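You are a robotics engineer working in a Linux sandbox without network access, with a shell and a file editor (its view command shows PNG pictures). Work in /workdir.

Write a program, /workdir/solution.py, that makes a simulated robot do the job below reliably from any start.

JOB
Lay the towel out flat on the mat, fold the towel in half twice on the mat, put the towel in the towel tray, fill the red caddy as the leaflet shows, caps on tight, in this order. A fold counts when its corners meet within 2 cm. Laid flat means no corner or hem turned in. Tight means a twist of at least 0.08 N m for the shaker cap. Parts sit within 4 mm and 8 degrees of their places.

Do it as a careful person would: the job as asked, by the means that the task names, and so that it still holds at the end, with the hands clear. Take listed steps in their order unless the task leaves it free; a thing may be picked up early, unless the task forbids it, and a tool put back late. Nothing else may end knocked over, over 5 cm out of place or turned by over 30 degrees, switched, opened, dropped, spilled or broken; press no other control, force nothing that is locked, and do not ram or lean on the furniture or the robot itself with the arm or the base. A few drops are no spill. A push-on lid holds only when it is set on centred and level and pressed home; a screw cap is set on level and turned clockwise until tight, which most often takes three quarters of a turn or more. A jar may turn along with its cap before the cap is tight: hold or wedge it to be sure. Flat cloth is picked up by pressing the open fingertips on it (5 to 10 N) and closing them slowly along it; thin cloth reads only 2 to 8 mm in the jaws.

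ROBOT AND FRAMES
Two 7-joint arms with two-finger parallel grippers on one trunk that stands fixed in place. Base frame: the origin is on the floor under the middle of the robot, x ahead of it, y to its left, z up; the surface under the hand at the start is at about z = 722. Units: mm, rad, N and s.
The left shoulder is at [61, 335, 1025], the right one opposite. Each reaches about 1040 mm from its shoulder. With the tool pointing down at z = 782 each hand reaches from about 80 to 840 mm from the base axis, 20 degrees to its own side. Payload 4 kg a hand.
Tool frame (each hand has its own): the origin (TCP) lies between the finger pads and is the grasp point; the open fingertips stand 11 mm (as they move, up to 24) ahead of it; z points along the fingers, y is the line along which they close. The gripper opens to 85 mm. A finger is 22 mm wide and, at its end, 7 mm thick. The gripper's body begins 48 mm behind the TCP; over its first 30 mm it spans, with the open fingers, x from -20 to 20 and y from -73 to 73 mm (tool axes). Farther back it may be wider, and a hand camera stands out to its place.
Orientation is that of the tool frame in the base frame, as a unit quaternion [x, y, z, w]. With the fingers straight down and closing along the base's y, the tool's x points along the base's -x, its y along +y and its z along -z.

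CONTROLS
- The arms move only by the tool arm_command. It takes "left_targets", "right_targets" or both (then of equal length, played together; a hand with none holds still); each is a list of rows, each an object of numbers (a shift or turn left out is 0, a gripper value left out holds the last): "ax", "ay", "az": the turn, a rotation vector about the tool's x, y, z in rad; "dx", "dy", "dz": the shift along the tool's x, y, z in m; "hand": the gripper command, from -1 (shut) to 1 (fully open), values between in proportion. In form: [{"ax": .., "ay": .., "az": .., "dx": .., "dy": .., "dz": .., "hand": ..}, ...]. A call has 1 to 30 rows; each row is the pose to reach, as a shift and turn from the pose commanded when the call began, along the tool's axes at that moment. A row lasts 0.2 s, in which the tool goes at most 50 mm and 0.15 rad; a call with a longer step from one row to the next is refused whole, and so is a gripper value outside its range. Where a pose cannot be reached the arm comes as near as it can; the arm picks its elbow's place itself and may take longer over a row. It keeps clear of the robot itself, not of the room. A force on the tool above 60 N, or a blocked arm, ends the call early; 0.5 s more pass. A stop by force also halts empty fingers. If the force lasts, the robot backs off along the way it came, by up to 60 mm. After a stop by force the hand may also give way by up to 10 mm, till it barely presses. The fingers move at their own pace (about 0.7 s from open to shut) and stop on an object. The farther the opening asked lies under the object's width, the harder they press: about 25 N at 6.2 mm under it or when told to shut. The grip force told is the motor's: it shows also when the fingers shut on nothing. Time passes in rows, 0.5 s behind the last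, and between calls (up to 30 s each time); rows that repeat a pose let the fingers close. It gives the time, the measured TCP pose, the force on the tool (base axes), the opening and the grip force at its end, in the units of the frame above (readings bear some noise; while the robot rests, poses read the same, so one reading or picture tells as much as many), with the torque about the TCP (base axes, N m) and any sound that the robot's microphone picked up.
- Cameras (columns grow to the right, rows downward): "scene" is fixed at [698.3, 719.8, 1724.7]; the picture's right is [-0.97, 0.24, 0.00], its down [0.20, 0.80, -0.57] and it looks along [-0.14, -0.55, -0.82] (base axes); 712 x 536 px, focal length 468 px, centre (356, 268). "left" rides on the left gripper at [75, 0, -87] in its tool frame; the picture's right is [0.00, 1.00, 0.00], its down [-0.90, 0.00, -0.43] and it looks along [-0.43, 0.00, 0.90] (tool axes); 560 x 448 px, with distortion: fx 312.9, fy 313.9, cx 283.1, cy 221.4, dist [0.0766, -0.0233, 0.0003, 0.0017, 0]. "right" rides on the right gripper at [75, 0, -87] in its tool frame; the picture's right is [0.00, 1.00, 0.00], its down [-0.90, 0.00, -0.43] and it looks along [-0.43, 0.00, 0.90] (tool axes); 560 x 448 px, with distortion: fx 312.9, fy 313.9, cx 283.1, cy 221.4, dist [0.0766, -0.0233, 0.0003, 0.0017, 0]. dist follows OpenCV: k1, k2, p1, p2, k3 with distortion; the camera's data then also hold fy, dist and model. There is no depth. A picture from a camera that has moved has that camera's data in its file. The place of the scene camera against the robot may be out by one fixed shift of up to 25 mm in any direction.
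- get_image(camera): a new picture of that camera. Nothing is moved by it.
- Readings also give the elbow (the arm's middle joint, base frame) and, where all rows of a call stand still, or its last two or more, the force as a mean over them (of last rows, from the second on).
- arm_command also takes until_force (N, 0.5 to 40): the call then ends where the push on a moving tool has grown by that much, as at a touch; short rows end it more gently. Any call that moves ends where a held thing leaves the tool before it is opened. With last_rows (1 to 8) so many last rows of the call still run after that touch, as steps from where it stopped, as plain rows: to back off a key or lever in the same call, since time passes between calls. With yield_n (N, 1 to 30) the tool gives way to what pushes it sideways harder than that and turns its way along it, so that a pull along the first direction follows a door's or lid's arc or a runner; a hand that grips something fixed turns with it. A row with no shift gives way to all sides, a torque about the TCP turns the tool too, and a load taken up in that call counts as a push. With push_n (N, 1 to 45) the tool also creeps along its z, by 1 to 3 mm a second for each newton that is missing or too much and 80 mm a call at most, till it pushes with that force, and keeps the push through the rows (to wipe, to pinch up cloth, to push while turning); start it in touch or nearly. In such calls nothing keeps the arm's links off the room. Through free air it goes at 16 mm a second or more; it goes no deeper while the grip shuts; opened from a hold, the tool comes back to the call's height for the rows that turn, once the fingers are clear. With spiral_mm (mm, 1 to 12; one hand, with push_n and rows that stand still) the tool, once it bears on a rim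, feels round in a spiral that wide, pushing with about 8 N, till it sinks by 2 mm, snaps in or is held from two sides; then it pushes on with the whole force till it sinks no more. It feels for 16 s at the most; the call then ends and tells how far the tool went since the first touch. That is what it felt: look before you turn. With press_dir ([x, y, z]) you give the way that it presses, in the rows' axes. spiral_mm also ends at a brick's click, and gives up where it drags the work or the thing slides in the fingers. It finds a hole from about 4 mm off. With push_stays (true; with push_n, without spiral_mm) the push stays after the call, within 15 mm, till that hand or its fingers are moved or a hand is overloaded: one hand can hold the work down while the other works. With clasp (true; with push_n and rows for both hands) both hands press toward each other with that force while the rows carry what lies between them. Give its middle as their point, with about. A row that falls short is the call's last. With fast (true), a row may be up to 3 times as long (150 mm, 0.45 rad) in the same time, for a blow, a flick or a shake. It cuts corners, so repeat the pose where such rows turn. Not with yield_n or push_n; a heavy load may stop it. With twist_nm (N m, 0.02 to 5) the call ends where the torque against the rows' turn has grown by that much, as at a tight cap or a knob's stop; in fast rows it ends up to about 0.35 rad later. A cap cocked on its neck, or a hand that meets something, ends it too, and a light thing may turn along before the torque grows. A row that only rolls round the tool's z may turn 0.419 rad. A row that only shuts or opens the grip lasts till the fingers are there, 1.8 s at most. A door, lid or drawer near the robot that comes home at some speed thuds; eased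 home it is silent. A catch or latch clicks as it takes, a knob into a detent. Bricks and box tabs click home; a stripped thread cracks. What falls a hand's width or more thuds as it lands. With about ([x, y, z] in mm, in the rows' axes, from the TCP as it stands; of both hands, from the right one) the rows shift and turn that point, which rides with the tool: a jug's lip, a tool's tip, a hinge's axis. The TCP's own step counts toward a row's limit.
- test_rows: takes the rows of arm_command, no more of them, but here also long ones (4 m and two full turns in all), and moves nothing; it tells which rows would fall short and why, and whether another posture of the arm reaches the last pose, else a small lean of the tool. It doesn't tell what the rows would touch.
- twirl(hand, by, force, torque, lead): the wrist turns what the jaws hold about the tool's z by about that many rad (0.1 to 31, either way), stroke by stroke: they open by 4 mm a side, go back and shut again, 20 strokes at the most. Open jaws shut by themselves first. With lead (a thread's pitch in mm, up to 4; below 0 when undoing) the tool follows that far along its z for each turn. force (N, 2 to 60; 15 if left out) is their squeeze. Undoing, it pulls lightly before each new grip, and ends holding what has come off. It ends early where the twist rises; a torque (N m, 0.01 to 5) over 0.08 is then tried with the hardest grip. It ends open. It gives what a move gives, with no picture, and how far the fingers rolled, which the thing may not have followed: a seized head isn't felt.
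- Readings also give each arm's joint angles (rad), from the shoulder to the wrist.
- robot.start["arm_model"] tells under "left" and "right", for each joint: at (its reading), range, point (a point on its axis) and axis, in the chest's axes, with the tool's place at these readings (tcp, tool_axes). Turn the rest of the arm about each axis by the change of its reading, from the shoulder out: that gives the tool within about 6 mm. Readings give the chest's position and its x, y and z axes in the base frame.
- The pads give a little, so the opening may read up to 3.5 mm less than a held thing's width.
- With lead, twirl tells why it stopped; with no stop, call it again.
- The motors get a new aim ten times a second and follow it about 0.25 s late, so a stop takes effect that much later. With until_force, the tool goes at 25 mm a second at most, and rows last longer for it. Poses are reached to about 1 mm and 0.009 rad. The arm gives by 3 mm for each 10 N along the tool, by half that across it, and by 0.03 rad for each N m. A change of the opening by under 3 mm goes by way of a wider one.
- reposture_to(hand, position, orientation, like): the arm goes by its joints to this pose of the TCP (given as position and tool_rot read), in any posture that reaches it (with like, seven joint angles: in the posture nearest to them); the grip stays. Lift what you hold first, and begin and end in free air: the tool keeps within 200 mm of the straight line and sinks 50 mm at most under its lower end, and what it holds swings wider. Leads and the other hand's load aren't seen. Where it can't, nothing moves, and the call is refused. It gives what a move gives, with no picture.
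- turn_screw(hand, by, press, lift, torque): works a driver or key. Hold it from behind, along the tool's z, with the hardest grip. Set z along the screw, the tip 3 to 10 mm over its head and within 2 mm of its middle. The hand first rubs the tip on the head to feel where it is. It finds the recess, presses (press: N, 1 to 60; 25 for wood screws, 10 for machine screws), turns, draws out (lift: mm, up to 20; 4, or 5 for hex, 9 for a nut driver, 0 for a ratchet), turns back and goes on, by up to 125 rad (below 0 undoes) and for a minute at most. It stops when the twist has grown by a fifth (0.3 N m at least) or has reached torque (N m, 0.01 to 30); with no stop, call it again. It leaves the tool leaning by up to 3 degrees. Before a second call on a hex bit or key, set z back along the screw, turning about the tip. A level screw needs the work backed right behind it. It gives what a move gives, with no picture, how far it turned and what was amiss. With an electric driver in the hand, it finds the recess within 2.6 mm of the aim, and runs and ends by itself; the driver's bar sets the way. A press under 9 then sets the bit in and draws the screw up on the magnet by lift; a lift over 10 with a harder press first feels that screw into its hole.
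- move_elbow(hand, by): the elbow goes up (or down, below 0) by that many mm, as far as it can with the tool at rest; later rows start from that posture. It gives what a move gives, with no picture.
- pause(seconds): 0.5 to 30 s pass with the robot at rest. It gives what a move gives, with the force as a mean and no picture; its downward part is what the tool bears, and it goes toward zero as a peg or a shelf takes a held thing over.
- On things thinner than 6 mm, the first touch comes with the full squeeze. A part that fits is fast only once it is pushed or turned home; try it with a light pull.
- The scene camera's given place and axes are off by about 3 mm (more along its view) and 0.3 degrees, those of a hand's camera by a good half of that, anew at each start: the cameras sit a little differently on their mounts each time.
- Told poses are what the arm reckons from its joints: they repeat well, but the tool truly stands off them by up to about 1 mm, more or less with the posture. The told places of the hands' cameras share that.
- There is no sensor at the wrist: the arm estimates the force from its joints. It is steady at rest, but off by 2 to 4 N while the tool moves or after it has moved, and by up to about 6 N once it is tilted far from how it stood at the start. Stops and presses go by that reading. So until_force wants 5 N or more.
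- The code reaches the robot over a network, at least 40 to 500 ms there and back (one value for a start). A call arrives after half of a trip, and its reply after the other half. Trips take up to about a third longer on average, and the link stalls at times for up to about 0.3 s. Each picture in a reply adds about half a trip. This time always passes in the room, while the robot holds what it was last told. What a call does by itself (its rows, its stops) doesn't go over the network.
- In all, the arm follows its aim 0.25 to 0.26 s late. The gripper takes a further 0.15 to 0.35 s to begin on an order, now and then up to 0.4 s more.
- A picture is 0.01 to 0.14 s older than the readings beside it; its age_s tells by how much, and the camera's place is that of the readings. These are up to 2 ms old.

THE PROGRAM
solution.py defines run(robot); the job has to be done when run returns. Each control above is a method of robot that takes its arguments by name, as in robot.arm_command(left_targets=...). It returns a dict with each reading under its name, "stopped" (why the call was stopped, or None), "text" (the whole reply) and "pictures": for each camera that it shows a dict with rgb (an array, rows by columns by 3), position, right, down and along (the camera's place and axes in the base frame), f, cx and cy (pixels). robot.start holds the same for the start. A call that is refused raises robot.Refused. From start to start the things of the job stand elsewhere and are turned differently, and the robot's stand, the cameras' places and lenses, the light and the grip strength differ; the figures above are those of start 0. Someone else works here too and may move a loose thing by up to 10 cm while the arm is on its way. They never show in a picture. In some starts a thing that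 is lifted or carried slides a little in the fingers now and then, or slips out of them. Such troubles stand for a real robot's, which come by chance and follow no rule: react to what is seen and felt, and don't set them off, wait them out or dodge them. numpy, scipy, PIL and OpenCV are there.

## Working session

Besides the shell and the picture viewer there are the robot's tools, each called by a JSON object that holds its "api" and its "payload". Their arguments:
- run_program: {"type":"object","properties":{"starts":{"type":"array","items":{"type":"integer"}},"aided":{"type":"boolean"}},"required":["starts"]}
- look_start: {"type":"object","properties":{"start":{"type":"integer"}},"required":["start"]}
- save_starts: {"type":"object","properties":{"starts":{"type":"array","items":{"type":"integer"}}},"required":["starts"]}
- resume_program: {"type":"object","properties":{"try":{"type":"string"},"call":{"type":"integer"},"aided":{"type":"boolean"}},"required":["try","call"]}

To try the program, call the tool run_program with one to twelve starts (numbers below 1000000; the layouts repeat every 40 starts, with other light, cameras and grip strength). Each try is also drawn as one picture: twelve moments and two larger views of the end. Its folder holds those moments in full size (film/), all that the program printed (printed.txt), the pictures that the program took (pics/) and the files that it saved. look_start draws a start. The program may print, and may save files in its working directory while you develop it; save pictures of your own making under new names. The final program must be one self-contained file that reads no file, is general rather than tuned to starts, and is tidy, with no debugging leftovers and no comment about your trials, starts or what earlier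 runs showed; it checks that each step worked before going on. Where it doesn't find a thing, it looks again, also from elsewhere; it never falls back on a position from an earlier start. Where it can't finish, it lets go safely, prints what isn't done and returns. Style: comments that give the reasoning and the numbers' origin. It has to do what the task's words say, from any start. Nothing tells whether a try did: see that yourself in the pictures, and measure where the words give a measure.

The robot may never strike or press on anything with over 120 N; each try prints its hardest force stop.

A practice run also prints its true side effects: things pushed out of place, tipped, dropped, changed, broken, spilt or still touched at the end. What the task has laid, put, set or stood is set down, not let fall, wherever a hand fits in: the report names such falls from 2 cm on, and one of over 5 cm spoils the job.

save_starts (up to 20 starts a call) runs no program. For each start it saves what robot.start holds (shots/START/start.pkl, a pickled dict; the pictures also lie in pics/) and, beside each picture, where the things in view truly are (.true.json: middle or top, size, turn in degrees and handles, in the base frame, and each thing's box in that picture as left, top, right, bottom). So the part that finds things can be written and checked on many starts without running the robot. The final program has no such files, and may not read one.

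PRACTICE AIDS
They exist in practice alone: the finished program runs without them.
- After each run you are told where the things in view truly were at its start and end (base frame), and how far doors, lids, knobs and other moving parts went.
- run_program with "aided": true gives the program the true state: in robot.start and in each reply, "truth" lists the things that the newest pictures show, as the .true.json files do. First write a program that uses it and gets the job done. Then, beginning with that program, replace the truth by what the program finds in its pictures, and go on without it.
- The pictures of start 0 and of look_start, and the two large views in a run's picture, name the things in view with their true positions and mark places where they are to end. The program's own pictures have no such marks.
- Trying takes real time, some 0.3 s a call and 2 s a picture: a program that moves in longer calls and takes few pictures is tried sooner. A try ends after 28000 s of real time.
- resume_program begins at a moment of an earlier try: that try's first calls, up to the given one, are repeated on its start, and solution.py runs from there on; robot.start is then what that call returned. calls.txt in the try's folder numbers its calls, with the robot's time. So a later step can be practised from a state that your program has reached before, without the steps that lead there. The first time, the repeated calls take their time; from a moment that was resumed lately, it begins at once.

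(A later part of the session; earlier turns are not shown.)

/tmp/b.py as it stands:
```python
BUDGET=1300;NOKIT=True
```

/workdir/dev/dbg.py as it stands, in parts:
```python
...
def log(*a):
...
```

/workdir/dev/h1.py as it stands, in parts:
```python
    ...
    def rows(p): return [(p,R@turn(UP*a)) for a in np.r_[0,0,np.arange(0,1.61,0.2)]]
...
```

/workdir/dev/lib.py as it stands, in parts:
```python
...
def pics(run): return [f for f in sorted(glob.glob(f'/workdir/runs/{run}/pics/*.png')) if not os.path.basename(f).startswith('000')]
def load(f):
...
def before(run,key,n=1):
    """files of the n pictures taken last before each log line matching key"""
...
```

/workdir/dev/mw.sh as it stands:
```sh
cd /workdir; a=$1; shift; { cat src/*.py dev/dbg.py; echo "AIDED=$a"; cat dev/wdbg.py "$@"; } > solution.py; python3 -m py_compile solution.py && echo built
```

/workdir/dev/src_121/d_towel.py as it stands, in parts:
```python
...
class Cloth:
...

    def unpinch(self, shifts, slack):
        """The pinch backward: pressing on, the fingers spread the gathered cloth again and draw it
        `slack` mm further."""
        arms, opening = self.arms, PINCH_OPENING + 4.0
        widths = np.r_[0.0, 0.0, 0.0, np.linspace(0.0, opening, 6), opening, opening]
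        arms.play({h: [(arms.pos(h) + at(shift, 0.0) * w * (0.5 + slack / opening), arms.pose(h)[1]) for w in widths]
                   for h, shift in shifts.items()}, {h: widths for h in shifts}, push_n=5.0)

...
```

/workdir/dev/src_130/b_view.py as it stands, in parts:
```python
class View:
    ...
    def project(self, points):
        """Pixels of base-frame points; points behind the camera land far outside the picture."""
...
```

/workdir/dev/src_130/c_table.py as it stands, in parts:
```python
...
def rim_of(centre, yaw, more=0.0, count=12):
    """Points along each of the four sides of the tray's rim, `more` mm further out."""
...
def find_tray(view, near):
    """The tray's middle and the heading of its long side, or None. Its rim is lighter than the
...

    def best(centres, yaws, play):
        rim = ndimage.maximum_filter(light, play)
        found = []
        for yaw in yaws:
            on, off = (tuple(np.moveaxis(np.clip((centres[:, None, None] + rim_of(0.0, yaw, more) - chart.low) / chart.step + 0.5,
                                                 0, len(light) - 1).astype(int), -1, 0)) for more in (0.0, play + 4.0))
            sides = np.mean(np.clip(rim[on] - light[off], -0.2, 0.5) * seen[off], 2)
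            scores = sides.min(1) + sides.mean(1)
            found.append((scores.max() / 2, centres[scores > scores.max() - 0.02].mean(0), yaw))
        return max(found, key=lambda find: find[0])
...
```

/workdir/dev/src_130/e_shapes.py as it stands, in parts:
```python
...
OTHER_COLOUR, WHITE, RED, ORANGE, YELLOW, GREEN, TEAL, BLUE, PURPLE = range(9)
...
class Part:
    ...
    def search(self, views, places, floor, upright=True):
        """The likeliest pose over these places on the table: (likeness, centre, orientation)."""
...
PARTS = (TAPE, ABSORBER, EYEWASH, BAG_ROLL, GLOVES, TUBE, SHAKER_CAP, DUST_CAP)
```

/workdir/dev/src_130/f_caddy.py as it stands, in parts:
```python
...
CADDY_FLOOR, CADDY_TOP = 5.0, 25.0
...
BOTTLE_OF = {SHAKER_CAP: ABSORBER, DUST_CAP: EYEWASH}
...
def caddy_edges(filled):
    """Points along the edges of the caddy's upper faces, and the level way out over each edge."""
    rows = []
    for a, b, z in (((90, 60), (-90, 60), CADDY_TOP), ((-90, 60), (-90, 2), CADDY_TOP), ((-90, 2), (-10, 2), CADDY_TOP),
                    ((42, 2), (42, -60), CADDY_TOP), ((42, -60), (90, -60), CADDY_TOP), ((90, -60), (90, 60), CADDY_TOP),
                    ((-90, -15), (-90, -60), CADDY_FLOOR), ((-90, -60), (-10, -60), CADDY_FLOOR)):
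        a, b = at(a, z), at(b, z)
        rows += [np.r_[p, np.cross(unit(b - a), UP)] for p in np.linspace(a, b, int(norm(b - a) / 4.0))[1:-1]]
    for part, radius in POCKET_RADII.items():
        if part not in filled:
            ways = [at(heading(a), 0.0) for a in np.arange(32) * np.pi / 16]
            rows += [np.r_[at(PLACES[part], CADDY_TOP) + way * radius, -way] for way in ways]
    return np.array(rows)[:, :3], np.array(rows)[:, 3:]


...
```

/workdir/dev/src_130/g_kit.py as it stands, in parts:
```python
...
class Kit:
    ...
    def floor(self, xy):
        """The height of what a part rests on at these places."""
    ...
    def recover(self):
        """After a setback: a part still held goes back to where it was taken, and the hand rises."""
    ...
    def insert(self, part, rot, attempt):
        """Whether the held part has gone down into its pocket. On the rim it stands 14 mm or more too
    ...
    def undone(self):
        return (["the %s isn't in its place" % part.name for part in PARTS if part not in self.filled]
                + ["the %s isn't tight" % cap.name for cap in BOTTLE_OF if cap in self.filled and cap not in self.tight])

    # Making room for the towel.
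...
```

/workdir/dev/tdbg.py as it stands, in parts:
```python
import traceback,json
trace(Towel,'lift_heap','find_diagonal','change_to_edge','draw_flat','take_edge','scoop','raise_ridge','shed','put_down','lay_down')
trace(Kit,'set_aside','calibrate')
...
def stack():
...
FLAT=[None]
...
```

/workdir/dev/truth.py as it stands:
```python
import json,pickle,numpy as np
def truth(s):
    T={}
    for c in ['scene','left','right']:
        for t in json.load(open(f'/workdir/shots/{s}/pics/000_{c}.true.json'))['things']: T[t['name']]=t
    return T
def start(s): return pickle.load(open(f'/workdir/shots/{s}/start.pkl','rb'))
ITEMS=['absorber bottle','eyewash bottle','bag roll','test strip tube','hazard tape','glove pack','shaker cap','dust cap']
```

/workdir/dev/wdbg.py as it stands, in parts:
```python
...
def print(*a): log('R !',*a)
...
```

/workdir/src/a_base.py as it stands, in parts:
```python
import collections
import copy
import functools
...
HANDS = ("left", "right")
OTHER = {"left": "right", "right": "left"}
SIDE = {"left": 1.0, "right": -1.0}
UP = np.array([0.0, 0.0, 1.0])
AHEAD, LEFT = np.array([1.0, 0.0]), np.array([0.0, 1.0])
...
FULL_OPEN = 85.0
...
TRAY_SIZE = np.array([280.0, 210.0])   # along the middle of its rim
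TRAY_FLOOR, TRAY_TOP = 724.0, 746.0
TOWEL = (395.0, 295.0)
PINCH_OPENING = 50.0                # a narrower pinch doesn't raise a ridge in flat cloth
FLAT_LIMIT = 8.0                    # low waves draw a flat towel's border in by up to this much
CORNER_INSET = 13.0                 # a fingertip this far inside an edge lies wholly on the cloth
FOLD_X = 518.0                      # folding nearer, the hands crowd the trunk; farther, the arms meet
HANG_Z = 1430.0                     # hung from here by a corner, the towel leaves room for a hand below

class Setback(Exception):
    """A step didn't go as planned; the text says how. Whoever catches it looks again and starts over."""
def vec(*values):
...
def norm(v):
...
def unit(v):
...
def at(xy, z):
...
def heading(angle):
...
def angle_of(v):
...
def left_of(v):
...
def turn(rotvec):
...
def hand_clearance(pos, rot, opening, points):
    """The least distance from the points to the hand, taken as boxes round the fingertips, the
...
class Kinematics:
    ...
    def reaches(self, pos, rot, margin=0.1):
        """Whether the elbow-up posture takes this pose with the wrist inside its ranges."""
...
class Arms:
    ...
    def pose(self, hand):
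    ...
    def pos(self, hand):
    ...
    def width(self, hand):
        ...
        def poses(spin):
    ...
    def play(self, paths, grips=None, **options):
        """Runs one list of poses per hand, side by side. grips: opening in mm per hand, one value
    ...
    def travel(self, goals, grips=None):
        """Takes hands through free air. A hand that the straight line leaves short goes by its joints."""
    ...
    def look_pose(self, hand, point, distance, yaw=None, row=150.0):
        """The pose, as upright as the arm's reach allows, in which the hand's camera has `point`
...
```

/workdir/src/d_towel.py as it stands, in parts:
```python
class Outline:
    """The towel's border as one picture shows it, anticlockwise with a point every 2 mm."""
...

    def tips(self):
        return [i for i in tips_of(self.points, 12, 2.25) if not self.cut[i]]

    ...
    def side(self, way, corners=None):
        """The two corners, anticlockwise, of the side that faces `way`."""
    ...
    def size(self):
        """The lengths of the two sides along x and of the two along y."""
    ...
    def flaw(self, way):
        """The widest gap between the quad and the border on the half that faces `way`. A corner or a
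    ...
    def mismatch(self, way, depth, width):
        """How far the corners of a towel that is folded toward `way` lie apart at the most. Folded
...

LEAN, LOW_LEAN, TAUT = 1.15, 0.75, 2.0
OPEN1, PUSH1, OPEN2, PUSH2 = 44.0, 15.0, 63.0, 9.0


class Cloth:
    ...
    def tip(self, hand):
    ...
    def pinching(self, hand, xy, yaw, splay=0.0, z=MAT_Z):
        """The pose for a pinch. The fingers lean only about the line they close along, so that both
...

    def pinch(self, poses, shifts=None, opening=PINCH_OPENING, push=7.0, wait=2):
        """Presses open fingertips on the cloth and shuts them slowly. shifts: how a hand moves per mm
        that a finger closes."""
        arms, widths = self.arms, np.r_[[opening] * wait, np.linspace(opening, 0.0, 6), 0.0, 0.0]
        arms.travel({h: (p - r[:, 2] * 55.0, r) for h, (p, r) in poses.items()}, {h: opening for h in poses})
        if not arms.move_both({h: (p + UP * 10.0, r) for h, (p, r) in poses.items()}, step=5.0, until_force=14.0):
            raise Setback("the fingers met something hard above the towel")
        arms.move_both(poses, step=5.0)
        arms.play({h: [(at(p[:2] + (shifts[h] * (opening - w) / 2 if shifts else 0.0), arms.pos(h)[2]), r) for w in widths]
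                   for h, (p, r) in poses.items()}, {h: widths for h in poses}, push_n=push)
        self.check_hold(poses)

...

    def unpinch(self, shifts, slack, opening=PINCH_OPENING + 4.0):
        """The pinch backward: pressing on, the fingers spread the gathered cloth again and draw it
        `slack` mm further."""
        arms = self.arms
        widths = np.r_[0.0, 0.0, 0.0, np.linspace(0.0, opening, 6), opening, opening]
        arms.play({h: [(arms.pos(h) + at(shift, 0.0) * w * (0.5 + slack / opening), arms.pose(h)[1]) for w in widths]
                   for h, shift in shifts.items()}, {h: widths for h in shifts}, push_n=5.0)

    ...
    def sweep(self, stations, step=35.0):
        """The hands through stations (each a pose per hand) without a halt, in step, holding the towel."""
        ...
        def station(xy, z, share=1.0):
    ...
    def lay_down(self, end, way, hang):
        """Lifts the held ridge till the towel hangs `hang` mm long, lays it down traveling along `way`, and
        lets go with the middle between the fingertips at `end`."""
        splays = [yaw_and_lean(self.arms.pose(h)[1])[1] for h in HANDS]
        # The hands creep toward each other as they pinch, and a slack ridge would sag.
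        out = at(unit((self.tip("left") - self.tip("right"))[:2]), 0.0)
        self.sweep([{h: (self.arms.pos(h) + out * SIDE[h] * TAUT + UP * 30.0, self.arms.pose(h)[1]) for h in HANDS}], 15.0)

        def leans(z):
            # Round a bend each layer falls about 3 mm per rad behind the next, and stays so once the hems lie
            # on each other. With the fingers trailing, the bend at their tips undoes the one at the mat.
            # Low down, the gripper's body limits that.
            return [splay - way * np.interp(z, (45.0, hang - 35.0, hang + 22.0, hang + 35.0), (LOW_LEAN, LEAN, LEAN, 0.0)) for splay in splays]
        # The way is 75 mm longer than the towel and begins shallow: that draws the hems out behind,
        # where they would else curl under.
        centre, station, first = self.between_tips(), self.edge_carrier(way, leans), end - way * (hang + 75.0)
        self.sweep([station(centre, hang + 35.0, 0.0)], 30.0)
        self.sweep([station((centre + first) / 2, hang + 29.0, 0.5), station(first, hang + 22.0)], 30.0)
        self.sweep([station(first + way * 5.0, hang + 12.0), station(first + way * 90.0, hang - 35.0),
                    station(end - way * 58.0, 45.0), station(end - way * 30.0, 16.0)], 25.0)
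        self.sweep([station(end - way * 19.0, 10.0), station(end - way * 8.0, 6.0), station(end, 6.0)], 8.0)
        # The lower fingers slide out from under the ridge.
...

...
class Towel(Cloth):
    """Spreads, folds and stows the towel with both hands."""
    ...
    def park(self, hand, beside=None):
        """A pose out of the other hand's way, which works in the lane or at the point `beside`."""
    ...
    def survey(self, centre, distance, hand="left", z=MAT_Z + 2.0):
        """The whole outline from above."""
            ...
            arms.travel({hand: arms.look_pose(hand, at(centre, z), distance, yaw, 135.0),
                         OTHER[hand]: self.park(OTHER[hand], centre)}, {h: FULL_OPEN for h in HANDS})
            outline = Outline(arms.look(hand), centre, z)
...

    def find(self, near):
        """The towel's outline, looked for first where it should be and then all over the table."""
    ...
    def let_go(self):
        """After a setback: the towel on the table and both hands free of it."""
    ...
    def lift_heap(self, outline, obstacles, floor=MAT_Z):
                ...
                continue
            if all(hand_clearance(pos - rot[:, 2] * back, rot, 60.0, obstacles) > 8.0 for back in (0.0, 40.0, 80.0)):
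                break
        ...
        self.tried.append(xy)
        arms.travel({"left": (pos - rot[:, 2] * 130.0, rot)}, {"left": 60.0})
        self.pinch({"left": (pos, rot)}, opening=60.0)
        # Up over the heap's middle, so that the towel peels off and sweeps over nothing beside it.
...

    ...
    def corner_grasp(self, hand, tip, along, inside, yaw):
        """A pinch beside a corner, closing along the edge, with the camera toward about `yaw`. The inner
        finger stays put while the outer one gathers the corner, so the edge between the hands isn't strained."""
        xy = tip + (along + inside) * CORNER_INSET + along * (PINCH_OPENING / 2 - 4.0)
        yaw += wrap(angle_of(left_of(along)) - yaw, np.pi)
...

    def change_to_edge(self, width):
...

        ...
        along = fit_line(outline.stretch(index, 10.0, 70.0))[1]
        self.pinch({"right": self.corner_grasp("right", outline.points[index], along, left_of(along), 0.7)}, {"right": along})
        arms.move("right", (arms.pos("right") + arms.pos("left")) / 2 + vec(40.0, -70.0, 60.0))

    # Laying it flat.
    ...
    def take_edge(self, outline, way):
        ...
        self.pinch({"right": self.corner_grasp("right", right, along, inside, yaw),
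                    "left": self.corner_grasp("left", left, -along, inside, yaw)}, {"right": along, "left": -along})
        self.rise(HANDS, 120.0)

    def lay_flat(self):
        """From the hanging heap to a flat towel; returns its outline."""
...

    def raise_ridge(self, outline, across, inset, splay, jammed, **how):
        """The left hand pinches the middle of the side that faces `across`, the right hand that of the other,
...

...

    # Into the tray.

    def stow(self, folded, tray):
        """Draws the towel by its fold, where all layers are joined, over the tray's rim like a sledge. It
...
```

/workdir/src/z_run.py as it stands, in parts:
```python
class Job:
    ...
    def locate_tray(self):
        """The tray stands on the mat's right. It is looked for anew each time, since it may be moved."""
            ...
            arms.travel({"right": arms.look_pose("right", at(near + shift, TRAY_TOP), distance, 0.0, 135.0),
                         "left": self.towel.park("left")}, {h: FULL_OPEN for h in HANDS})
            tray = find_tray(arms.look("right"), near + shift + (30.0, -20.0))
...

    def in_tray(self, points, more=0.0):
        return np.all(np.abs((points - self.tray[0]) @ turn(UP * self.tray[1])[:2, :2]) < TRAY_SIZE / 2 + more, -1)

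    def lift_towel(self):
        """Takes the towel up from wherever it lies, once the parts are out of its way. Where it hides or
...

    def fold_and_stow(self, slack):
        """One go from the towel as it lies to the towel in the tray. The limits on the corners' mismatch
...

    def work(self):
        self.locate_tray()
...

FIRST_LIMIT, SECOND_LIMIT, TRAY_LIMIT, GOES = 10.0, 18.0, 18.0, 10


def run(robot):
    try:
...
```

```bash
cd /workdir; python3 - <<'P'
def sub(f,a,b):
    s=open(f).read(); assert s.count(a)==1,(f,a,s.count(a)); open(f,'w').write(s.replace(a,b))
A,D,Z='src/a_base.py','src/d_towel.py','src/z_run.py'
sub(A,'import collections\n','''"""Folds the towel, puts it in its tray and fills the spill kit caddy.

Everything is found in the pictures of the hands' cameras. Lengths are in mm, angles in rad and
forces in N; places are in the base frame.

The towel: parts that stand in its way are set aside. It is hung by one lowest corner after another
till the hands hold a short edge, and drawn over the mat till its outline is the full rectangle.
Each fold is made by pinching both ends of the fold line, lifting it and laying the towel down
again. The folded towel is then drawn into the tray. The outline is measured after each of these
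steps, and a go that misses a limit is begun again.

The caddy: its pose and the parts' poses come from fitting their shapes to the pictures. Each part is
lowered by touch and then checked by eye. The shaker cap is screwed on and the dust cap pressed on.
"""
import collections
''')
sub(A,'''PINCH_OPENING = 50.0                # a narrower pinch doesn't raise a ridge in flat cloth
''','')
sub(D,'''LEAN, LOW_LEAN, TAUT = 1.15, 0.75, 2.0
OPEN1, PUSH1, OPEN2, PUSH2 = 44.0, 15.0, 63.0, 9.0
''','''# A pinch: the jaws' opening, the push on the cloth, and the rows in which that push builds up first.
Pinch = collections.namedtuple("Pinch", "opening push wait")
CORNER_PINCH = Pinch(50.0, 7.0, 2)      # at this light push a narrower one raises no ridge
HEAP_PINCH = Pinch(60.0, 7.0, 2)        # wider, since the fingers may land on a wave
ONE_LAYER_PINCH = Pinch(44.0, 15.0, 7)  # narrow and hard, so that one sharp ridge rises and not two
TWO_LAYER_PINCH = Pinch(63.0, 9.0, 2)   # wide and light at first, so that the lower layer slides along
''')
sub(D,'''    def pinch(self, poses, shifts=None, opening=PINCH_OPENING, push=7.0, wait=2):
        """Presses open fingertips on the cloth and shuts them slowly. shifts: how a hand moves per mm
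        that a finger closes."""
        arms, widths = self.arms, np.r_[[opening] * wait, np.linspace(opening, 0.0, 6), 0.0, 0.0]
''','''    def pinch(self, poses, how, shifts=None):
        """Presses open fingertips on the cloth and shuts them slowly. shifts: how a hand moves per mm
        that a finger closes."""
        arms, opening = self.arms, how.opening
        widths = np.r_[[opening] * how.wait, np.linspace(opening, 0.0, 6), 0.0, 0.0]
''')
sub(D,'''        arms.play({h: [(at(p[:2] + (shifts[h] * (opening - w) / 2 if shifts else 0.0), arms.pos(h)[2]), r) for w in widths]
                   for h, (p, r) in poses.items()}, {h: widths for h in poses}, push_n=push)
''','''        shifts = shifts or {h: np.zeros(2) for h in poses}
        arms.play({h: [(at(p[:2] + shifts[h] * (opening - w) / 2, arms.pos(h)[2]), r) for w in widths]
                   for h, (p, r) in poses.items()}, {h: widths for h in poses}, push_n=how.push)
        # Pressed fingertips can stick on the cloth some mm short of the ridge. Eased, they slide up to it.
        arms.play({h: [arms.pose(h)] * 4 for h in poses}, {h: 0.0 for h in poses}, push_n=2.0)
''')
sub(D,'''    def unpinch(self, shifts, slack, opening=PINCH_OPENING + 4.0):
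        """The pinch backward: pressing on, the fingers spread the gathered cloth again and draw it
        `slack` mm further."""
        arms = self.arms
''','''    def unpinch(self, shifts, slack):
        """The corner pinch backward: pressing on, the fingers spread the gathered cloth again and draw it
        `slack` mm further."""
        arms, opening = self.arms, CORNER_PINCH.opening + 4.0
''')
sub(D,'''        # The hands creep toward each other as they pinch, and a slack ridge would sag.
        out = at(unit((self.tip("left") - self.tip("right"))[:2]), 0.0)
        self.sweep([{h: (self.arms.pos(h) + out * SIDE[h] * TAUT + UP * 30.0, self.arms.pose(h)[1]) for h in HANDS}], 15.0)
''','''        # The hands creep 2 mm toward each other as they pinch, and a slack ridge would sag.
        out = at(unit((self.tip("left") - self.tip("right"))[:2]), 0.0) * 2.0
        self.sweep([{h: (self.arms.pos(h) + out * SIDE[h] + UP * 30.0, self.arms.pose(h)[1]) for h in HANDS}], 15.0)
''')
sub(D,'''            # Low down, the gripper's body limits that.
            return [splay - way * np.interp(z, (45.0, hang - 35.0, hang + 22.0, hang + 35.0), (LOW_LEAN, LEAN, LEAN, 0.0)) for splay in splays]
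''','''            # Low down, the gripper's body allows only 0.75 rad of that.
            trail = np.interp(z, (45.0, hang - 35.0, hang + 22.0, hang + 35.0), (0.75, 1.15, 1.15, 0.0))
            return [splay - way * trail for splay in splays]
''')
sub(D,'self.pinch({"left": (pos, rot)}, opening=60.0)','self.pinch({"left": (pos, rot)}, HEAP_PINCH)')
sub(D,'arms.travel({"left": (pos - rot[:, 2] * 130.0, rot)}, {"left": 60.0})','arms.travel({"left": (pos - rot[:, 2] * 130.0, rot)}, {"left": HEAP_PINCH.opening})')
sub(D,'''            if all(hand_clearance(pos - rot[:, 2] * back, rot, 60.0, obstacles) > 8.0 for back in (0.0, 40.0, 80.0)):''',
'''            if all(hand_clearance(pos - rot[:, 2] * back, rot, HEAP_PINCH.opening, obstacles) > 8.0
                   for back in (0.0, 40.0, 80.0)):''')
sub(D,'along * (PINCH_OPENING / 2 - 4.0)','along * (CORNER_PINCH.opening / 2 - 4.0)')
sub(D,'''        self.pinch({"right": self.corner_grasp("right", outline.points[index], along, left_of(along), 0.7)}, {"right": along})
''','''        self.pinch({"right": self.corner_grasp("right", outline.points[index], along, left_of(along), 0.7)},
                   CORNER_PINCH, {"right": along})
''')
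sub(D,'''                    "left": self.corner_grasp("left", left, -along, inside, yaw)}, {"right": along, "left": -along})
''','''                    "left": self.corner_grasp("left", left, -along, inside, yaw)},
                   CORNER_PINCH, {"right": along, "left": -along})
''')
s=open(D).read(); i=s.index('    def raise_ridge'); j=s.index('    # Into the tray.')
s=s[:i]+'''    def fold(self, outline, how, inset, splay, way, end):
        """The hands pinch the ends of the fold line, `inset` mm inside the border, and it rises as a ridge.
        Lifted by that, the two halves hang side by side and their corners meet by themselves. They are laid
        down along `way`, with the fold at `end`."""
        ends = {h: np.mean(outline.side(way[::-1] * SIDE[h]), 0) for h in HANDS}
        out = {h: unit(ends[h] - ends[OTHER[h]]) for h in HANDS}
        self.pinch({h: self.pinching(h, ends[h] - out[h] * inset, angle_of(out[h]), splay) for h in HANDS}, how)
        # What the jaws have gathered stands between them, but for about 4.5 mm of each half.
        self.lay_down(end, way, (TOWEL[0 if way[0] else 1] - how.opening) / 2 + 4.5)

    def fold_first(self, flat):
        """Halves the length, with the fold on the far side. Returns the outline."""
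        middle = vec(FOLD_X, self.lane - 5.0)
        self.fold(flat, ONE_LAYER_PINCH, 18.0, 0.0, AHEAD, middle + AHEAD * 80.0)
        return self.survey(middle, 380.0)

    def fold_second(self, once):
        """Halves the width, with the fold facing the tray. The hands work one behind the other, splayed to
        keep clear of each other. Returns the outline."""
        end = vec(once.middle[0], self.lane)
        self.fold(once, TWO_LAYER_PINCH, 22.0, -0.18, -LEFT, end)
        return self.survey(end + LEFT * 45.0, 330.0)

'''+s[j:]
open(D,'w').write(s)

s=open(Z).read(); i=s.index('    def fold_and_stow'); j=s.index('    def work(')
s=s[:i]+'''    def fold_and_stow(self):
        """One go from the towel as it lies to the towel in the tray."""
        towel = self.towel
        self.lift_towel()
        once = towel.fold_first(towel.lay_flat())
        # What the first fold is off adds to the second, so it gets only half of the allowance.
        if once.mismatch(AHEAD, *ONCE_FOLDED) > FOLD_LIMIT / 2:
            raise Setback("the corners of the first fold don't meet")
        twice = towel.fold_second(once)
        if twice.mismatch(-LEFT, *TWICE_FOLDED) > FOLD_LIMIT:
            raise Setback("the corners of the second fold don't meet")
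        self.locate_tray()
        self.near = self.tray[0]
        stowed = towel.stow(twice, self.tray)
        self.locate_tray()
        if not self.in_tray(stowed.points).all():
            raise Setback("the towel isn't wholly in the tray")
        if stowed.mismatch(-left_of(heading(self.tray[1])), *TWICE_FOLDED) > FOLD_LIMIT:
            raise Setback("the towel's layers have shifted on the way into the tray")

    def do_towel(self):
        """Cloth doesn't always fall the same way, so a go that ends badly is begun again."""
        for _ in range(GOES):
            try:
                self.fold_and_stow()
                self.stowed = True
                return
            except Setback as setback:
                print(setback)
            self.free_hands()

    def free_hands(self):
        """Whatever a hand holds is set down, and both hands go up and aside. A move that is cut short
        mostly succeeds from where it has ended."""
        for _ in range(3):
            try:
                if self.kit.held:
                    self.kit.recover()
                self.towel.let_go()
                return
            except Setback as setback:
                print(setback)

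'''+s[j:]
s=s.replace('''FIRST_LIMIT, SECOND_LIMIT, TRAY_LIMIT, GOES = 10.0, 18.0, 18.0, 10


''','').replace('''    def in_tray(self, points, more=0.0):
        return np.all(np.abs((points - self.tray[0]) @ turn(UP * self.tray[1])[:2, :2]) < TRAY_SIZE / 2 + more, -1)''','''    def in_tray(self, points):
        return np.all(np.abs((points - self.tray[0]) @ turn(UP * self.tray[1])[:2, :2]) < TRAY_SIZE / 2, -1)''')
open(Z,'w').write(s)
sub(A,'TOWEL = (395.0, 295.0)\n','''TOWEL = (395.0, 295.0)
ONCE_FOLDED, TWICE_FOLDED = (199.0, 296.0), (148.0, 200.0)     # from the fold to the hems, and along the fold

FOLD_LIMIT = 20.0                   # how near the corners have to meet, from the job
GOES = 25                           # at the towel; each takes some five minutes
''')
P
cat src/*.py > /tmp/all.py; awk 'length>120 {print FILENAME":"FNR": "length}' src/*.py | wc -l;  awk 'length>120 {print FILENAME":"FNR": "$0}' src/*.py; sed -n 15,55p src/a_base.py
```

```text
22
src/b_view.py:140:     return np.stack(np.meshgrid(*(np.arange(a, b, step) for a, b in zip(low, high)), indexing="ij"), -1).reshape(-1, len(low))
src/c_table.py:51:             on, off = (tuple(np.moveaxis(np.clip((centres[:, None, None] + rim_of(0.0, yaw, more) - chart.low) / chart.step + 0.5,
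src/d_towel.py:232:         path = [station(end + way * on, z) for on, z in ((2, 8), (5, 11), (8, 14), (20, 17), (34, 21), (48, 26), (60, 43))]
src/d_towel.py:311:         arms.travel({hand: (at(self.hub, HANG_Z - 60.0), inward(hand, 1.2)), other: self.park(other)}, {h: FULL_OPEN for h in HANDS})
src/d_towel.py:333:         inner = [p + left_of(unit(q - p)) * 22.0 for p, q in zip(outline.points[::4], np.roll(outline.points, -4, 0)[::4])]
src/d_towel.py:335:         inner = [p for p in inner if cv2.pointPolygonTest(polygon, tuple(map(float, p)), True) > 19.0] or [outline.middle]
src/d_towel.py:545:             if min(lengths) > TOWEL[0] - 9.0 and max(abs(w - TOWEL[1]) for w in widths) < 9.0 and max(flaws.values()) < FLAT_LIMIT:
src/e_shapes.py:70:         self.points, self.normals, self.areas, self.colours = rows[:, :3], rows[:, 3:6], rows[:, 6], rows[:, 7].astype(int)
src/e_shapes.py:88:         worth = self.areas * np.select([self.colours == WHITE, self.colours == OTHER_COLOUR], [normals[:, 2] > 0.35, 8.0], 2.0)
src/e_shapes.py:152:                 return np.concatenate([(np.sum((view.project(pos + points @ now.T) - found) * normals, 1) + x[3]) * weights
src/e_shapes.py:172: SHAKER_CAP = Part("shaker cap", [(0, 0, ORANGE), (0, 18.3, ORANGE), (13, 18.3, ORANGE), (15, 17, ORANGE), (15, 0, None)])
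src/f_caddy.py:18:                     ((42, 2), (42, -60), CADDY_TOP), ((42, -60), (90, -60), CADDY_TOP), ((90, -60), (90, 60), CADDY_TOP),
src/f_caddy.py:37:     doubt = np.r_[0.0, 0.0, 1.0, 0.5, 0.5, 0.0, np.full(3, 0.4), np.full(3, 0.8)] if calibrate else vec(0, 0, 3, 3, 3, 0)
src/f_caddy.py:79:                 patches.append((norm(np.sort(size) - (120.0, 180.0)), view, middle, np.radians(angle + 90.0 * (size[0] < size[1]))))
src/g_kit.py:77:                 finds = sorted(((*p.search(views, free, self.floor(free), upright), p) for p in wanted if p not in found),
src/g_kit.py:103:         for side, distance, row in ((-1.45, 270.0, 130.0), (0.0, 190.0, 130.0), (0.0, 290.0, 210.0), (1.45, 270.0, 130.0)):
src/g_kit.py:121:             arms.travel({"left": (pos, rot) if self.kin.reaches(pos, rot) else arms.look_pose("left", before[0], distance, row=100.0)})
src/g_kit.py:206:         cost = 6.0 * np.maximum(75.0 - gaps, 0.0) + np.abs(reach - 560.0) + 0.3 * np.linalg.norm(spots - self.loose[part][0][:2], axis=1)
src/g_kit.py:215:         arms.travel({"left": (pos, rot) if self.kin.reaches(pos, rot) else arms.look_pose("left", centre, distance)}, {"left": FULL_OPEN})
src/g_kit.py:428:             arms.play({"left": [(pos - UP * sink, rot @ turn(UP * angle)) for angle in np.r_[0.0, np.linspace(0.0, stroke, 7)]]},
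src/g_kit.py:476:                 + ["the %s isn't tight" % cap.name for cap in BOTTLE_OF if cap in self.filled and cap not in self.tight])
src/g_kit.py:490:             if part in self.loose and cv2.pointPolygonTest(self.towel.astype(np.float32), tuple(self.loose[part][0][:2].tolist()),
import collections
import copy
import functools
import itertools

import numpy as np
import cv2
from scipy import ndimage
from scipy.optimize import least_squares
from scipy.spatial.transform import Rotation

HANDS = ("left", "right")
OTHER = {"left": "right", "right": "left"}
SIDE = {"left": 1.0, "right": -1.0}
UP = np.array([0.0, 0.0, 1.0])
AHEAD, LEFT = np.array([1.0, 0.0]), np.array([0.0, 1.0])
DOWN = np.diag([-1.0, 1.0, -1.0])   # fingers down, closing along y, camera toward the robot
MAT_Z = 722.0                       # the working surface, from the robot's description
TABLE_Z = 720.0                     # the mat is 2 mm thick
FULL_OPEN = 85.0
FINGERTIP = 24.0                    # how far the half-shut fingertips stand ahead of the TCP

# Sizes in mm, measured with the hands' cameras.
MAT_SIZE = np.array([540.0, 520.0])
TRAY_SIZE = np.array([280.0, 210.0])   # along the middle of its rim
TRAY_FLOOR, TRAY_TOP = 724.0, 746.0
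TOWEL = (395.0, 295.0)
ONCE_FOLDED, TWICE_FOLDED = (199.0, 296.0), (148.0, 200.0)     # from the fold to the hems, and along the fold

FOLD_LIMIT = 20.0                   # how near the corners have to meet, from the job
GOES = 25                           # at the towel; each takes some five minutes
FLAT_LIMIT = 8.0                    # low waves draw a flat towel's border in by up to this much
CORNER_INSET = 13.0                 # a fingertip this far inside an edge lies wholly on the cloth
FOLD_X = 518.0                      # folding nearer, the hands crowd the trunk; farther, the arms meet
HANG_Z = 1430.0                     # hung from here by a corner, the towel leaves room for a hand below


class Setback(Exception):
    """A step didn't go as planned; the text says how. Whoever catches it looks again and starts over."""
```

```bash
cd /workdir; python3 - <<'P'
def sub(f,a,b):
    f='src/'+f+'.py'; s=open(f).read(); assert s.count(a)==1,(f,a,s.count(a)); open(f,'w').write(s.replace(a,b))
sub('b_view','''    return np.stack(np.meshgrid(*(np.arange(a, b, step) for a, b in zip(low, high)), indexing="ij"), -1).reshape(-1, len(low))''',
'''    axes = [np.arange(a, b, step) for a, b in zip(low, high)]
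    return np.stack(np.meshgrid(*axes, indexing="ij"), -1).reshape(-1, len(low))''')
sub('c_table','''    def best(centres, yaws, play):
''','''    def cells(points):
        index = np.clip((points - chart.low) / chart.step + 0.5, 0, len(light) - 1).astype(int)
        return index[..., 0], index[..., 1]

    def best(centres, yaws, play):
''')
sub('c_table','''            on, off = (tuple(np.moveaxis(np.clip((centres[:, None, None] + rim_of(0.0, yaw, more) - chart.low) / chart.step + 0.5,
                                                 0, len(light) - 1).astype(int), -1, 0)) for more in (0.0, play + 4.0))
''','''            on, off = (cells(centres[:, None, None] + rim_of(0.0, yaw, more)) for more in (0.0, play + 4.0))
''')
sub('d_towel','''        path = [station(end + way * on, z) for on, z in ((2, 8), (5, 11), (8, 14), (20, 17), (34, 21), (48, 26), (60, 43))]''',
'''        path = [station(end + way * on, z)
                for on, z in ((2, 8), (5, 11), (8, 14), (20, 17), (34, 21), (48, 26), (60, 43))]''')
sub('d_towel','''other: self.park(other)}, {h: FULL_OPEN for h in HANDS})''','''other: self.park(other)}, BOTH_OPEN)''')
sub('d_towel','''self.park(OTHER[hand], centre)}, {h: FULL_OPEN for h in HANDS})''','''self.park(OTHER[hand], centre)}, BOTH_OPEN)''')
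sub('z_run','''self.towel.park("left")}, {h: FULL_OPEN for h in HANDS})''','''self.towel.park("left")}, BOTH_OPEN)''')
sub('a_base','FULL_OPEN = 85.0\n','FULL_OPEN = 85.0\nBOTH_OPEN = {hand: FULL_OPEN for hand in HANDS}\n')
sub('d_towel','''        inner = [p + left_of(unit(q - p)) * 22.0 for p, q in zip(outline.points[::4], np.roll(outline.points, -4, 0)[::4])]
        polygon = outline.points.astype(np.float32)
        inner = [p for p in inner if cv2.pointPolygonTest(polygon, tuple(map(float, p)), True) > 19.0] or [outline.middle]
''','''        inner = [p + left_of(unit(q - p)) * 22.0 for p, q in zip(outline.points, np.roll(outline.points, -4, 0))]
        inner = [p for p in inner[::4] if outline.depth(p) > 19.0] or [outline.middle]
''')
sub('d_towel','''    def tips(self):
''','''    def depth(self, xy):
        """How far a place lies inside the border; below 0 outside."""
        return cv2.pointPolygonTest(self.points.astype(np.float32), (float(xy[0]), float(xy[1])), True)

    def tips(self):
''')
sub('g_kit','''            if part in self.loose and cv2.pointPolygonTest(self.towel.astype(np.float32), tuple(self.loose[part][0][:2].tolist()),
                                                           True) < -part.radius - 4.0:
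''','''            if part in self.loose and towel.depth(self.loose[part][0]) < -part.radius - 4.0:
''')
sub('d_towel','''            if min(lengths) > TOWEL[0] - 9.0 and max(abs(w - TOWEL[1]) for w in widths) < 9.0 and max(flaws.values()) < FLAT_LIMIT:
''','''            full_size = min(lengths) > TOWEL[0] - 9.0 and max(abs(w - TOWEL[1]) for w in widths) < 9.0
            if full_size and max(flaws.values()) < FLAT_LIMIT:
''')
sub('d_towel','''        ends = {h: np.mean(outline.side(way[::-1] * SIDE[h]), 0) for h in HANDS}
''','''        length, across = (TOWEL[0], LEFT) if way[0] else (TOWEL[1], -AHEAD)
        ends = {h: np.mean(outline.side(across * SIDE[h]), 0) for h in HANDS}
''')
sub('d_towel','(TOWEL[0 if way[0] else 1] - how.opening) / 2 + 4.5','(length - how.opening) / 2 + 4.5')
sub('d_towel','''        # What the jaws have gathered stands between them, but for about 4.5 mm of each half.
''','''        # The halves hang 4.5 mm longer than what was outside the open jaws, since the fingertips slide a little.
''')
sub('e_shapes','''        self.points, self.normals, self.areas, self.colours = rows[:, :3], rows[:, 3:6], rows[:, 6], rows[:, 7].astype(int)
''','''        self.points, self.normals, self.areas = rows[:, :3], rows[:, 3:6], rows[:, 6]
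        self.colours = rows[:, 7].astype(int)
''')
sub('e_shapes','''        worth = self.areas * np.select([self.colours == WHITE, self.colours == OTHER_COLOUR], [normals[:, 2] > 0.35, 8.0], 2.0)
''','''        worth = self.areas * np.select([self.colours == WHITE, self.colours == OTHER_COLOUR],
                                       [normals[:, 2] > 0.35, 8.0], 2.0)
''')
sub('e_shapes','''                return np.concatenate([(np.sum((view.project(pos + points @ now.T) - found) * normals, 1) + x[3]) * weights
                                       for view, points, normals, found, weights in marks] + [x * (0.1, 0.1, 0.1, 1.0)])
''','''                gaps = [(np.sum((view.project(pos + points @ now.T) - found) * normals, 1) + x[3]) * weights
                        for view, points, normals, found, weights in marks]
                return np.concatenate(gaps + [x * (0.1, 0.1, 0.1, 1.0)])
''')
sub('e_shapes','''(13, 18.3, ORANGE), (15, 17, ORANGE), (15, 0, None)])''','''(13, 18.3, ORANGE), (15, 17, ORANGE),
                                 (15, 0, None)])''')
sub('f_caddy','''    for a, b, z in (((90, 60), (-90, 60), CADDY_TOP), ((-90, 60), (-90, 2), CADDY_TOP), ((-90, 2), (-10, 2), CADDY_TOP),
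                    ((42, 2), (42, -60), CADDY_TOP), ((42, -60), (90, -60), CADDY_TOP), ((90, -60), (90, 60), CADDY_TOP),
                    ((-90, -15), (-90, -60), CADDY_FLOOR), ((-90, -60), (-10, -60), CADDY_FLOOR)):
''','''    for a, b, z in (((90, 60), (-90, 60), CADDY_TOP), ((-90, 60), (-90, 2), CADDY_TOP),
                    ((-90, 2), (-10, 2), CADDY_TOP), ((42, 2), (42, -60), CADDY_TOP),
                    ((42, -60), (90, -60), CADDY_TOP), ((90, -60), (90, 60), CADDY_TOP),
                    ((-90, -15), (-90, -60), CADDY_FLOOR), ((-90, -60), (-10, -60), CADDY_FLOOR)):
''')
sub('f_caddy','''    doubt = np.r_[0.0, 0.0, 1.0, 0.5, 0.5, 0.0, np.full(3, 0.4), np.full(3, 0.8)] if calibrate else vec(0, 0, 3, 3, 3, 0)
''','''    doubt = vec(0, 0, 1, 0.5, 0.5, 0, 0.4, 0.4, 0.4, 0.8, 0.8, 0.8) if calibrate else vec(0, 0, 3, 3, 3, 0)
''')
sub('f_caddy','''                patches.append((norm(np.sort(size) - (120.0, 180.0)), view, middle, np.radians(angle + 90.0 * (size[0] < size[1]))))
''','''                yaw = np.radians(angle + 90.0 * (size[0] < size[1]))
                patches.append((norm(np.sort(size) - (120.0, 180.0)), view, middle, yaw))
''')
sub('g_kit','''                finds = sorted(((*p.search(views, free, self.floor(free), upright), p) for p in wanted if p not in found),
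                               key=lambda find: -find[0])
                finds = [find for find in finds if find[0] > least]
''','''                finds = [(*p.search(views, free, self.floor(free), upright), p) for p in wanted if p not in found]
                finds = sorted((find for find in finds if find[0] > least), key=lambda find: -find[0])
''')
sub('g_kit','''        for side, distance, row in ((-1.45, 270.0, 130.0), (0.0, 190.0, 130.0), (0.0, 290.0, 210.0), (1.45, 270.0, 130.0)):
''','''        for side, distance, row in ((-1.45, 270.0, 130.0), (0.0, 190.0, 130.0),
                                    (0.0, 290.0, 210.0), (1.45, 270.0, 130.0)):
''')
sub('g_kit','''            arms.travel({"left": (pos, rot) if self.kin.reaches(pos, rot) else arms.look_pose("left", before[0], distance, row=100.0)})
''','''            arms.travel({"left": (pos, rot) if self.kin.reaches(pos, rot)
                         else arms.look_pose("left", before[0], distance, row=100.0)})
''')
sub('g_kit','''        cost = 6.0 * np.maximum(75.0 - gaps, 0.0) + np.abs(reach - 560.0) + 0.3 * np.linalg.norm(spots - self.loose[part][0][:2], axis=1)
''','''        way = np.linalg.norm(spots - self.loose[part][0][:2], axis=1)
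        cost = 6.0 * np.maximum(75.0 - gaps, 0.0) + np.abs(reach - 560.0) + 0.3 * way
''')
sub('g_kit','''        arms.travel({"left": (pos, rot) if self.kin.reaches(pos, rot) else arms.look_pose("left", centre, distance)}, {"left": FULL_OPEN})
''','''        arms.travel({"left": (pos, rot) if self.kin.reaches(pos, rot) else arms.look_pose("left", centre, distance)},
                    {"left": FULL_OPEN})
''')
sub('g_kit','''            arms.play({"left": [(pos - UP * sink, rot @ turn(UP * angle)) for angle in np.r_[0.0, np.linspace(0.0, stroke, 7)]]},
                      twist_nm=0.6)
''','''            angles = np.r_[0.0, np.linspace(0.0, stroke, 7)]
            arms.play({"left": [(pos - UP * sink, rot @ turn(UP * angle)) for angle in angles]}, twist_nm=0.6)
''')
sub('g_kit','''        return (["the %s isn't in its place" % part.name for part in PARTS if part not in self.filled]
                + ["the %s isn't tight" % cap.name for cap in BOTTLE_OF if cap in self.filled and cap not in self.tight])
''','''        missing = [part for part in PARTS if part not in self.filled]
        slack = [cap for cap in BOTTLE_OF if cap not in missing + self.tight]
        return (["the %s isn't in its place" % part.name for part in missing]
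                + ["the %s isn't tight" % cap.name for cap in slack])
''')
P
awk 'length>120 {print FILENAME":"FNR": "$0}' src/*.py
sed -i "s/'scoop','raise_ridge','shed'/'scoop','fold','shed'/" dev/wdbg.py dev/tdbg.py
cat > dev/w4.py <<'E'
_fs=Job.fold_and_stow
def _fsw(self):
    global GOES
    if _time.time()-_T0>BUDGET: raise Setback('budget')
    _fs(self); log('R STOWED @%d'%(_time.time()-_T0))
Job.fold_and_stow=_fsw
_pi=Towel.pinch
def _pinch(self,poses,how,*a):
    _pi(self,poses,how,*a)
    if how.push>8: log('R w',[self.arms.width(h) for h in HANDS])
Towel.pinch=_pinch
E
echo "BUDGET=4200" > /tmp/b.py; bash dev/mw.sh False /tmp/b.py dev/w4.py
cat src/*.py > /tmp/all.py; cd /tmp; python3 - <<'P'
import runpy,ast,builtins,symtable
g=runpy.run_path('/tmp/all.py')
src=open('/tmp/all.py').read()
def walk(t):
    for s in t.get_symbols():
        if s.is_global() and s.is_referenced() and s.get_name() not in g and not hasattr(builtins,s.get_name()): print('undefined',s.get_name(),t.get_name())
    for c in t.get_children(): walk(c)
walk(symtable.symtable(src,'all','exec'))
tree=ast.parse(src); names=[n.id for n in ast.walk(tree) if isinstance(n,ast.Name) and isinstance(n.ctx,ast.Load)]+[n.attr for n in ast.walk(tree) if isinstance(n,ast.Attribute) and isinstance(n.ctx,ast.Load)]
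defs=[n.name for n in ast.walk(tree) if isinstance(n,(ast.FunctionDef,ast.ClassDef))]+[n.id for n in ast.walk(tree) if isinstance(n,ast.Name) and isinstance(n.ctx,ast.Store)]+[n.attr for n in ast.walk(tree) if isinstance(n,ast.Attribute) and isinstance(n.ctx,ast.Store)]
print('unused',sorted({d for d in defs if d not in names}))
P
cd /workdir; python3 - <<'P'
import sys;sys.path.insert(0,'dev')
from lib import *
fs=pics('130_start234'); v=load(fs[6]); print(find_tray(v,vec(440,-410)))
for f in before('130_start234','^R FLAT'):
    o=Outline(load(f)); print(o.flaw(AHEAD),o.flaw(-AHEAD),o.depth(o.middle))
P
```

```text
built
undefined hand top
unused ['_', 'run']
None
5.04954711933359 6.523837031964482 145.13624809639543
4.467824173551508 9.0 145.1046087744389
```

```bash
cd /workdir; python3 - <<'P'
import sys;sys.path.insert(0,'dev')
from lib import *
fs=pics('130_start234')
for f in fs[3:6]: print(f,find_tray(load(f),vec(440,-410)))
P
cp -r src dev/src_135
```

```text
/workdir/runs/130_start234/pics/007_right.png None
/workdir/runs/130_start234/pics/010_right.png (array([ 410.5, -389. ]), 1.3322676295501878e-15)
/workdir/runs/130_start234/pics/014_left.png None
```

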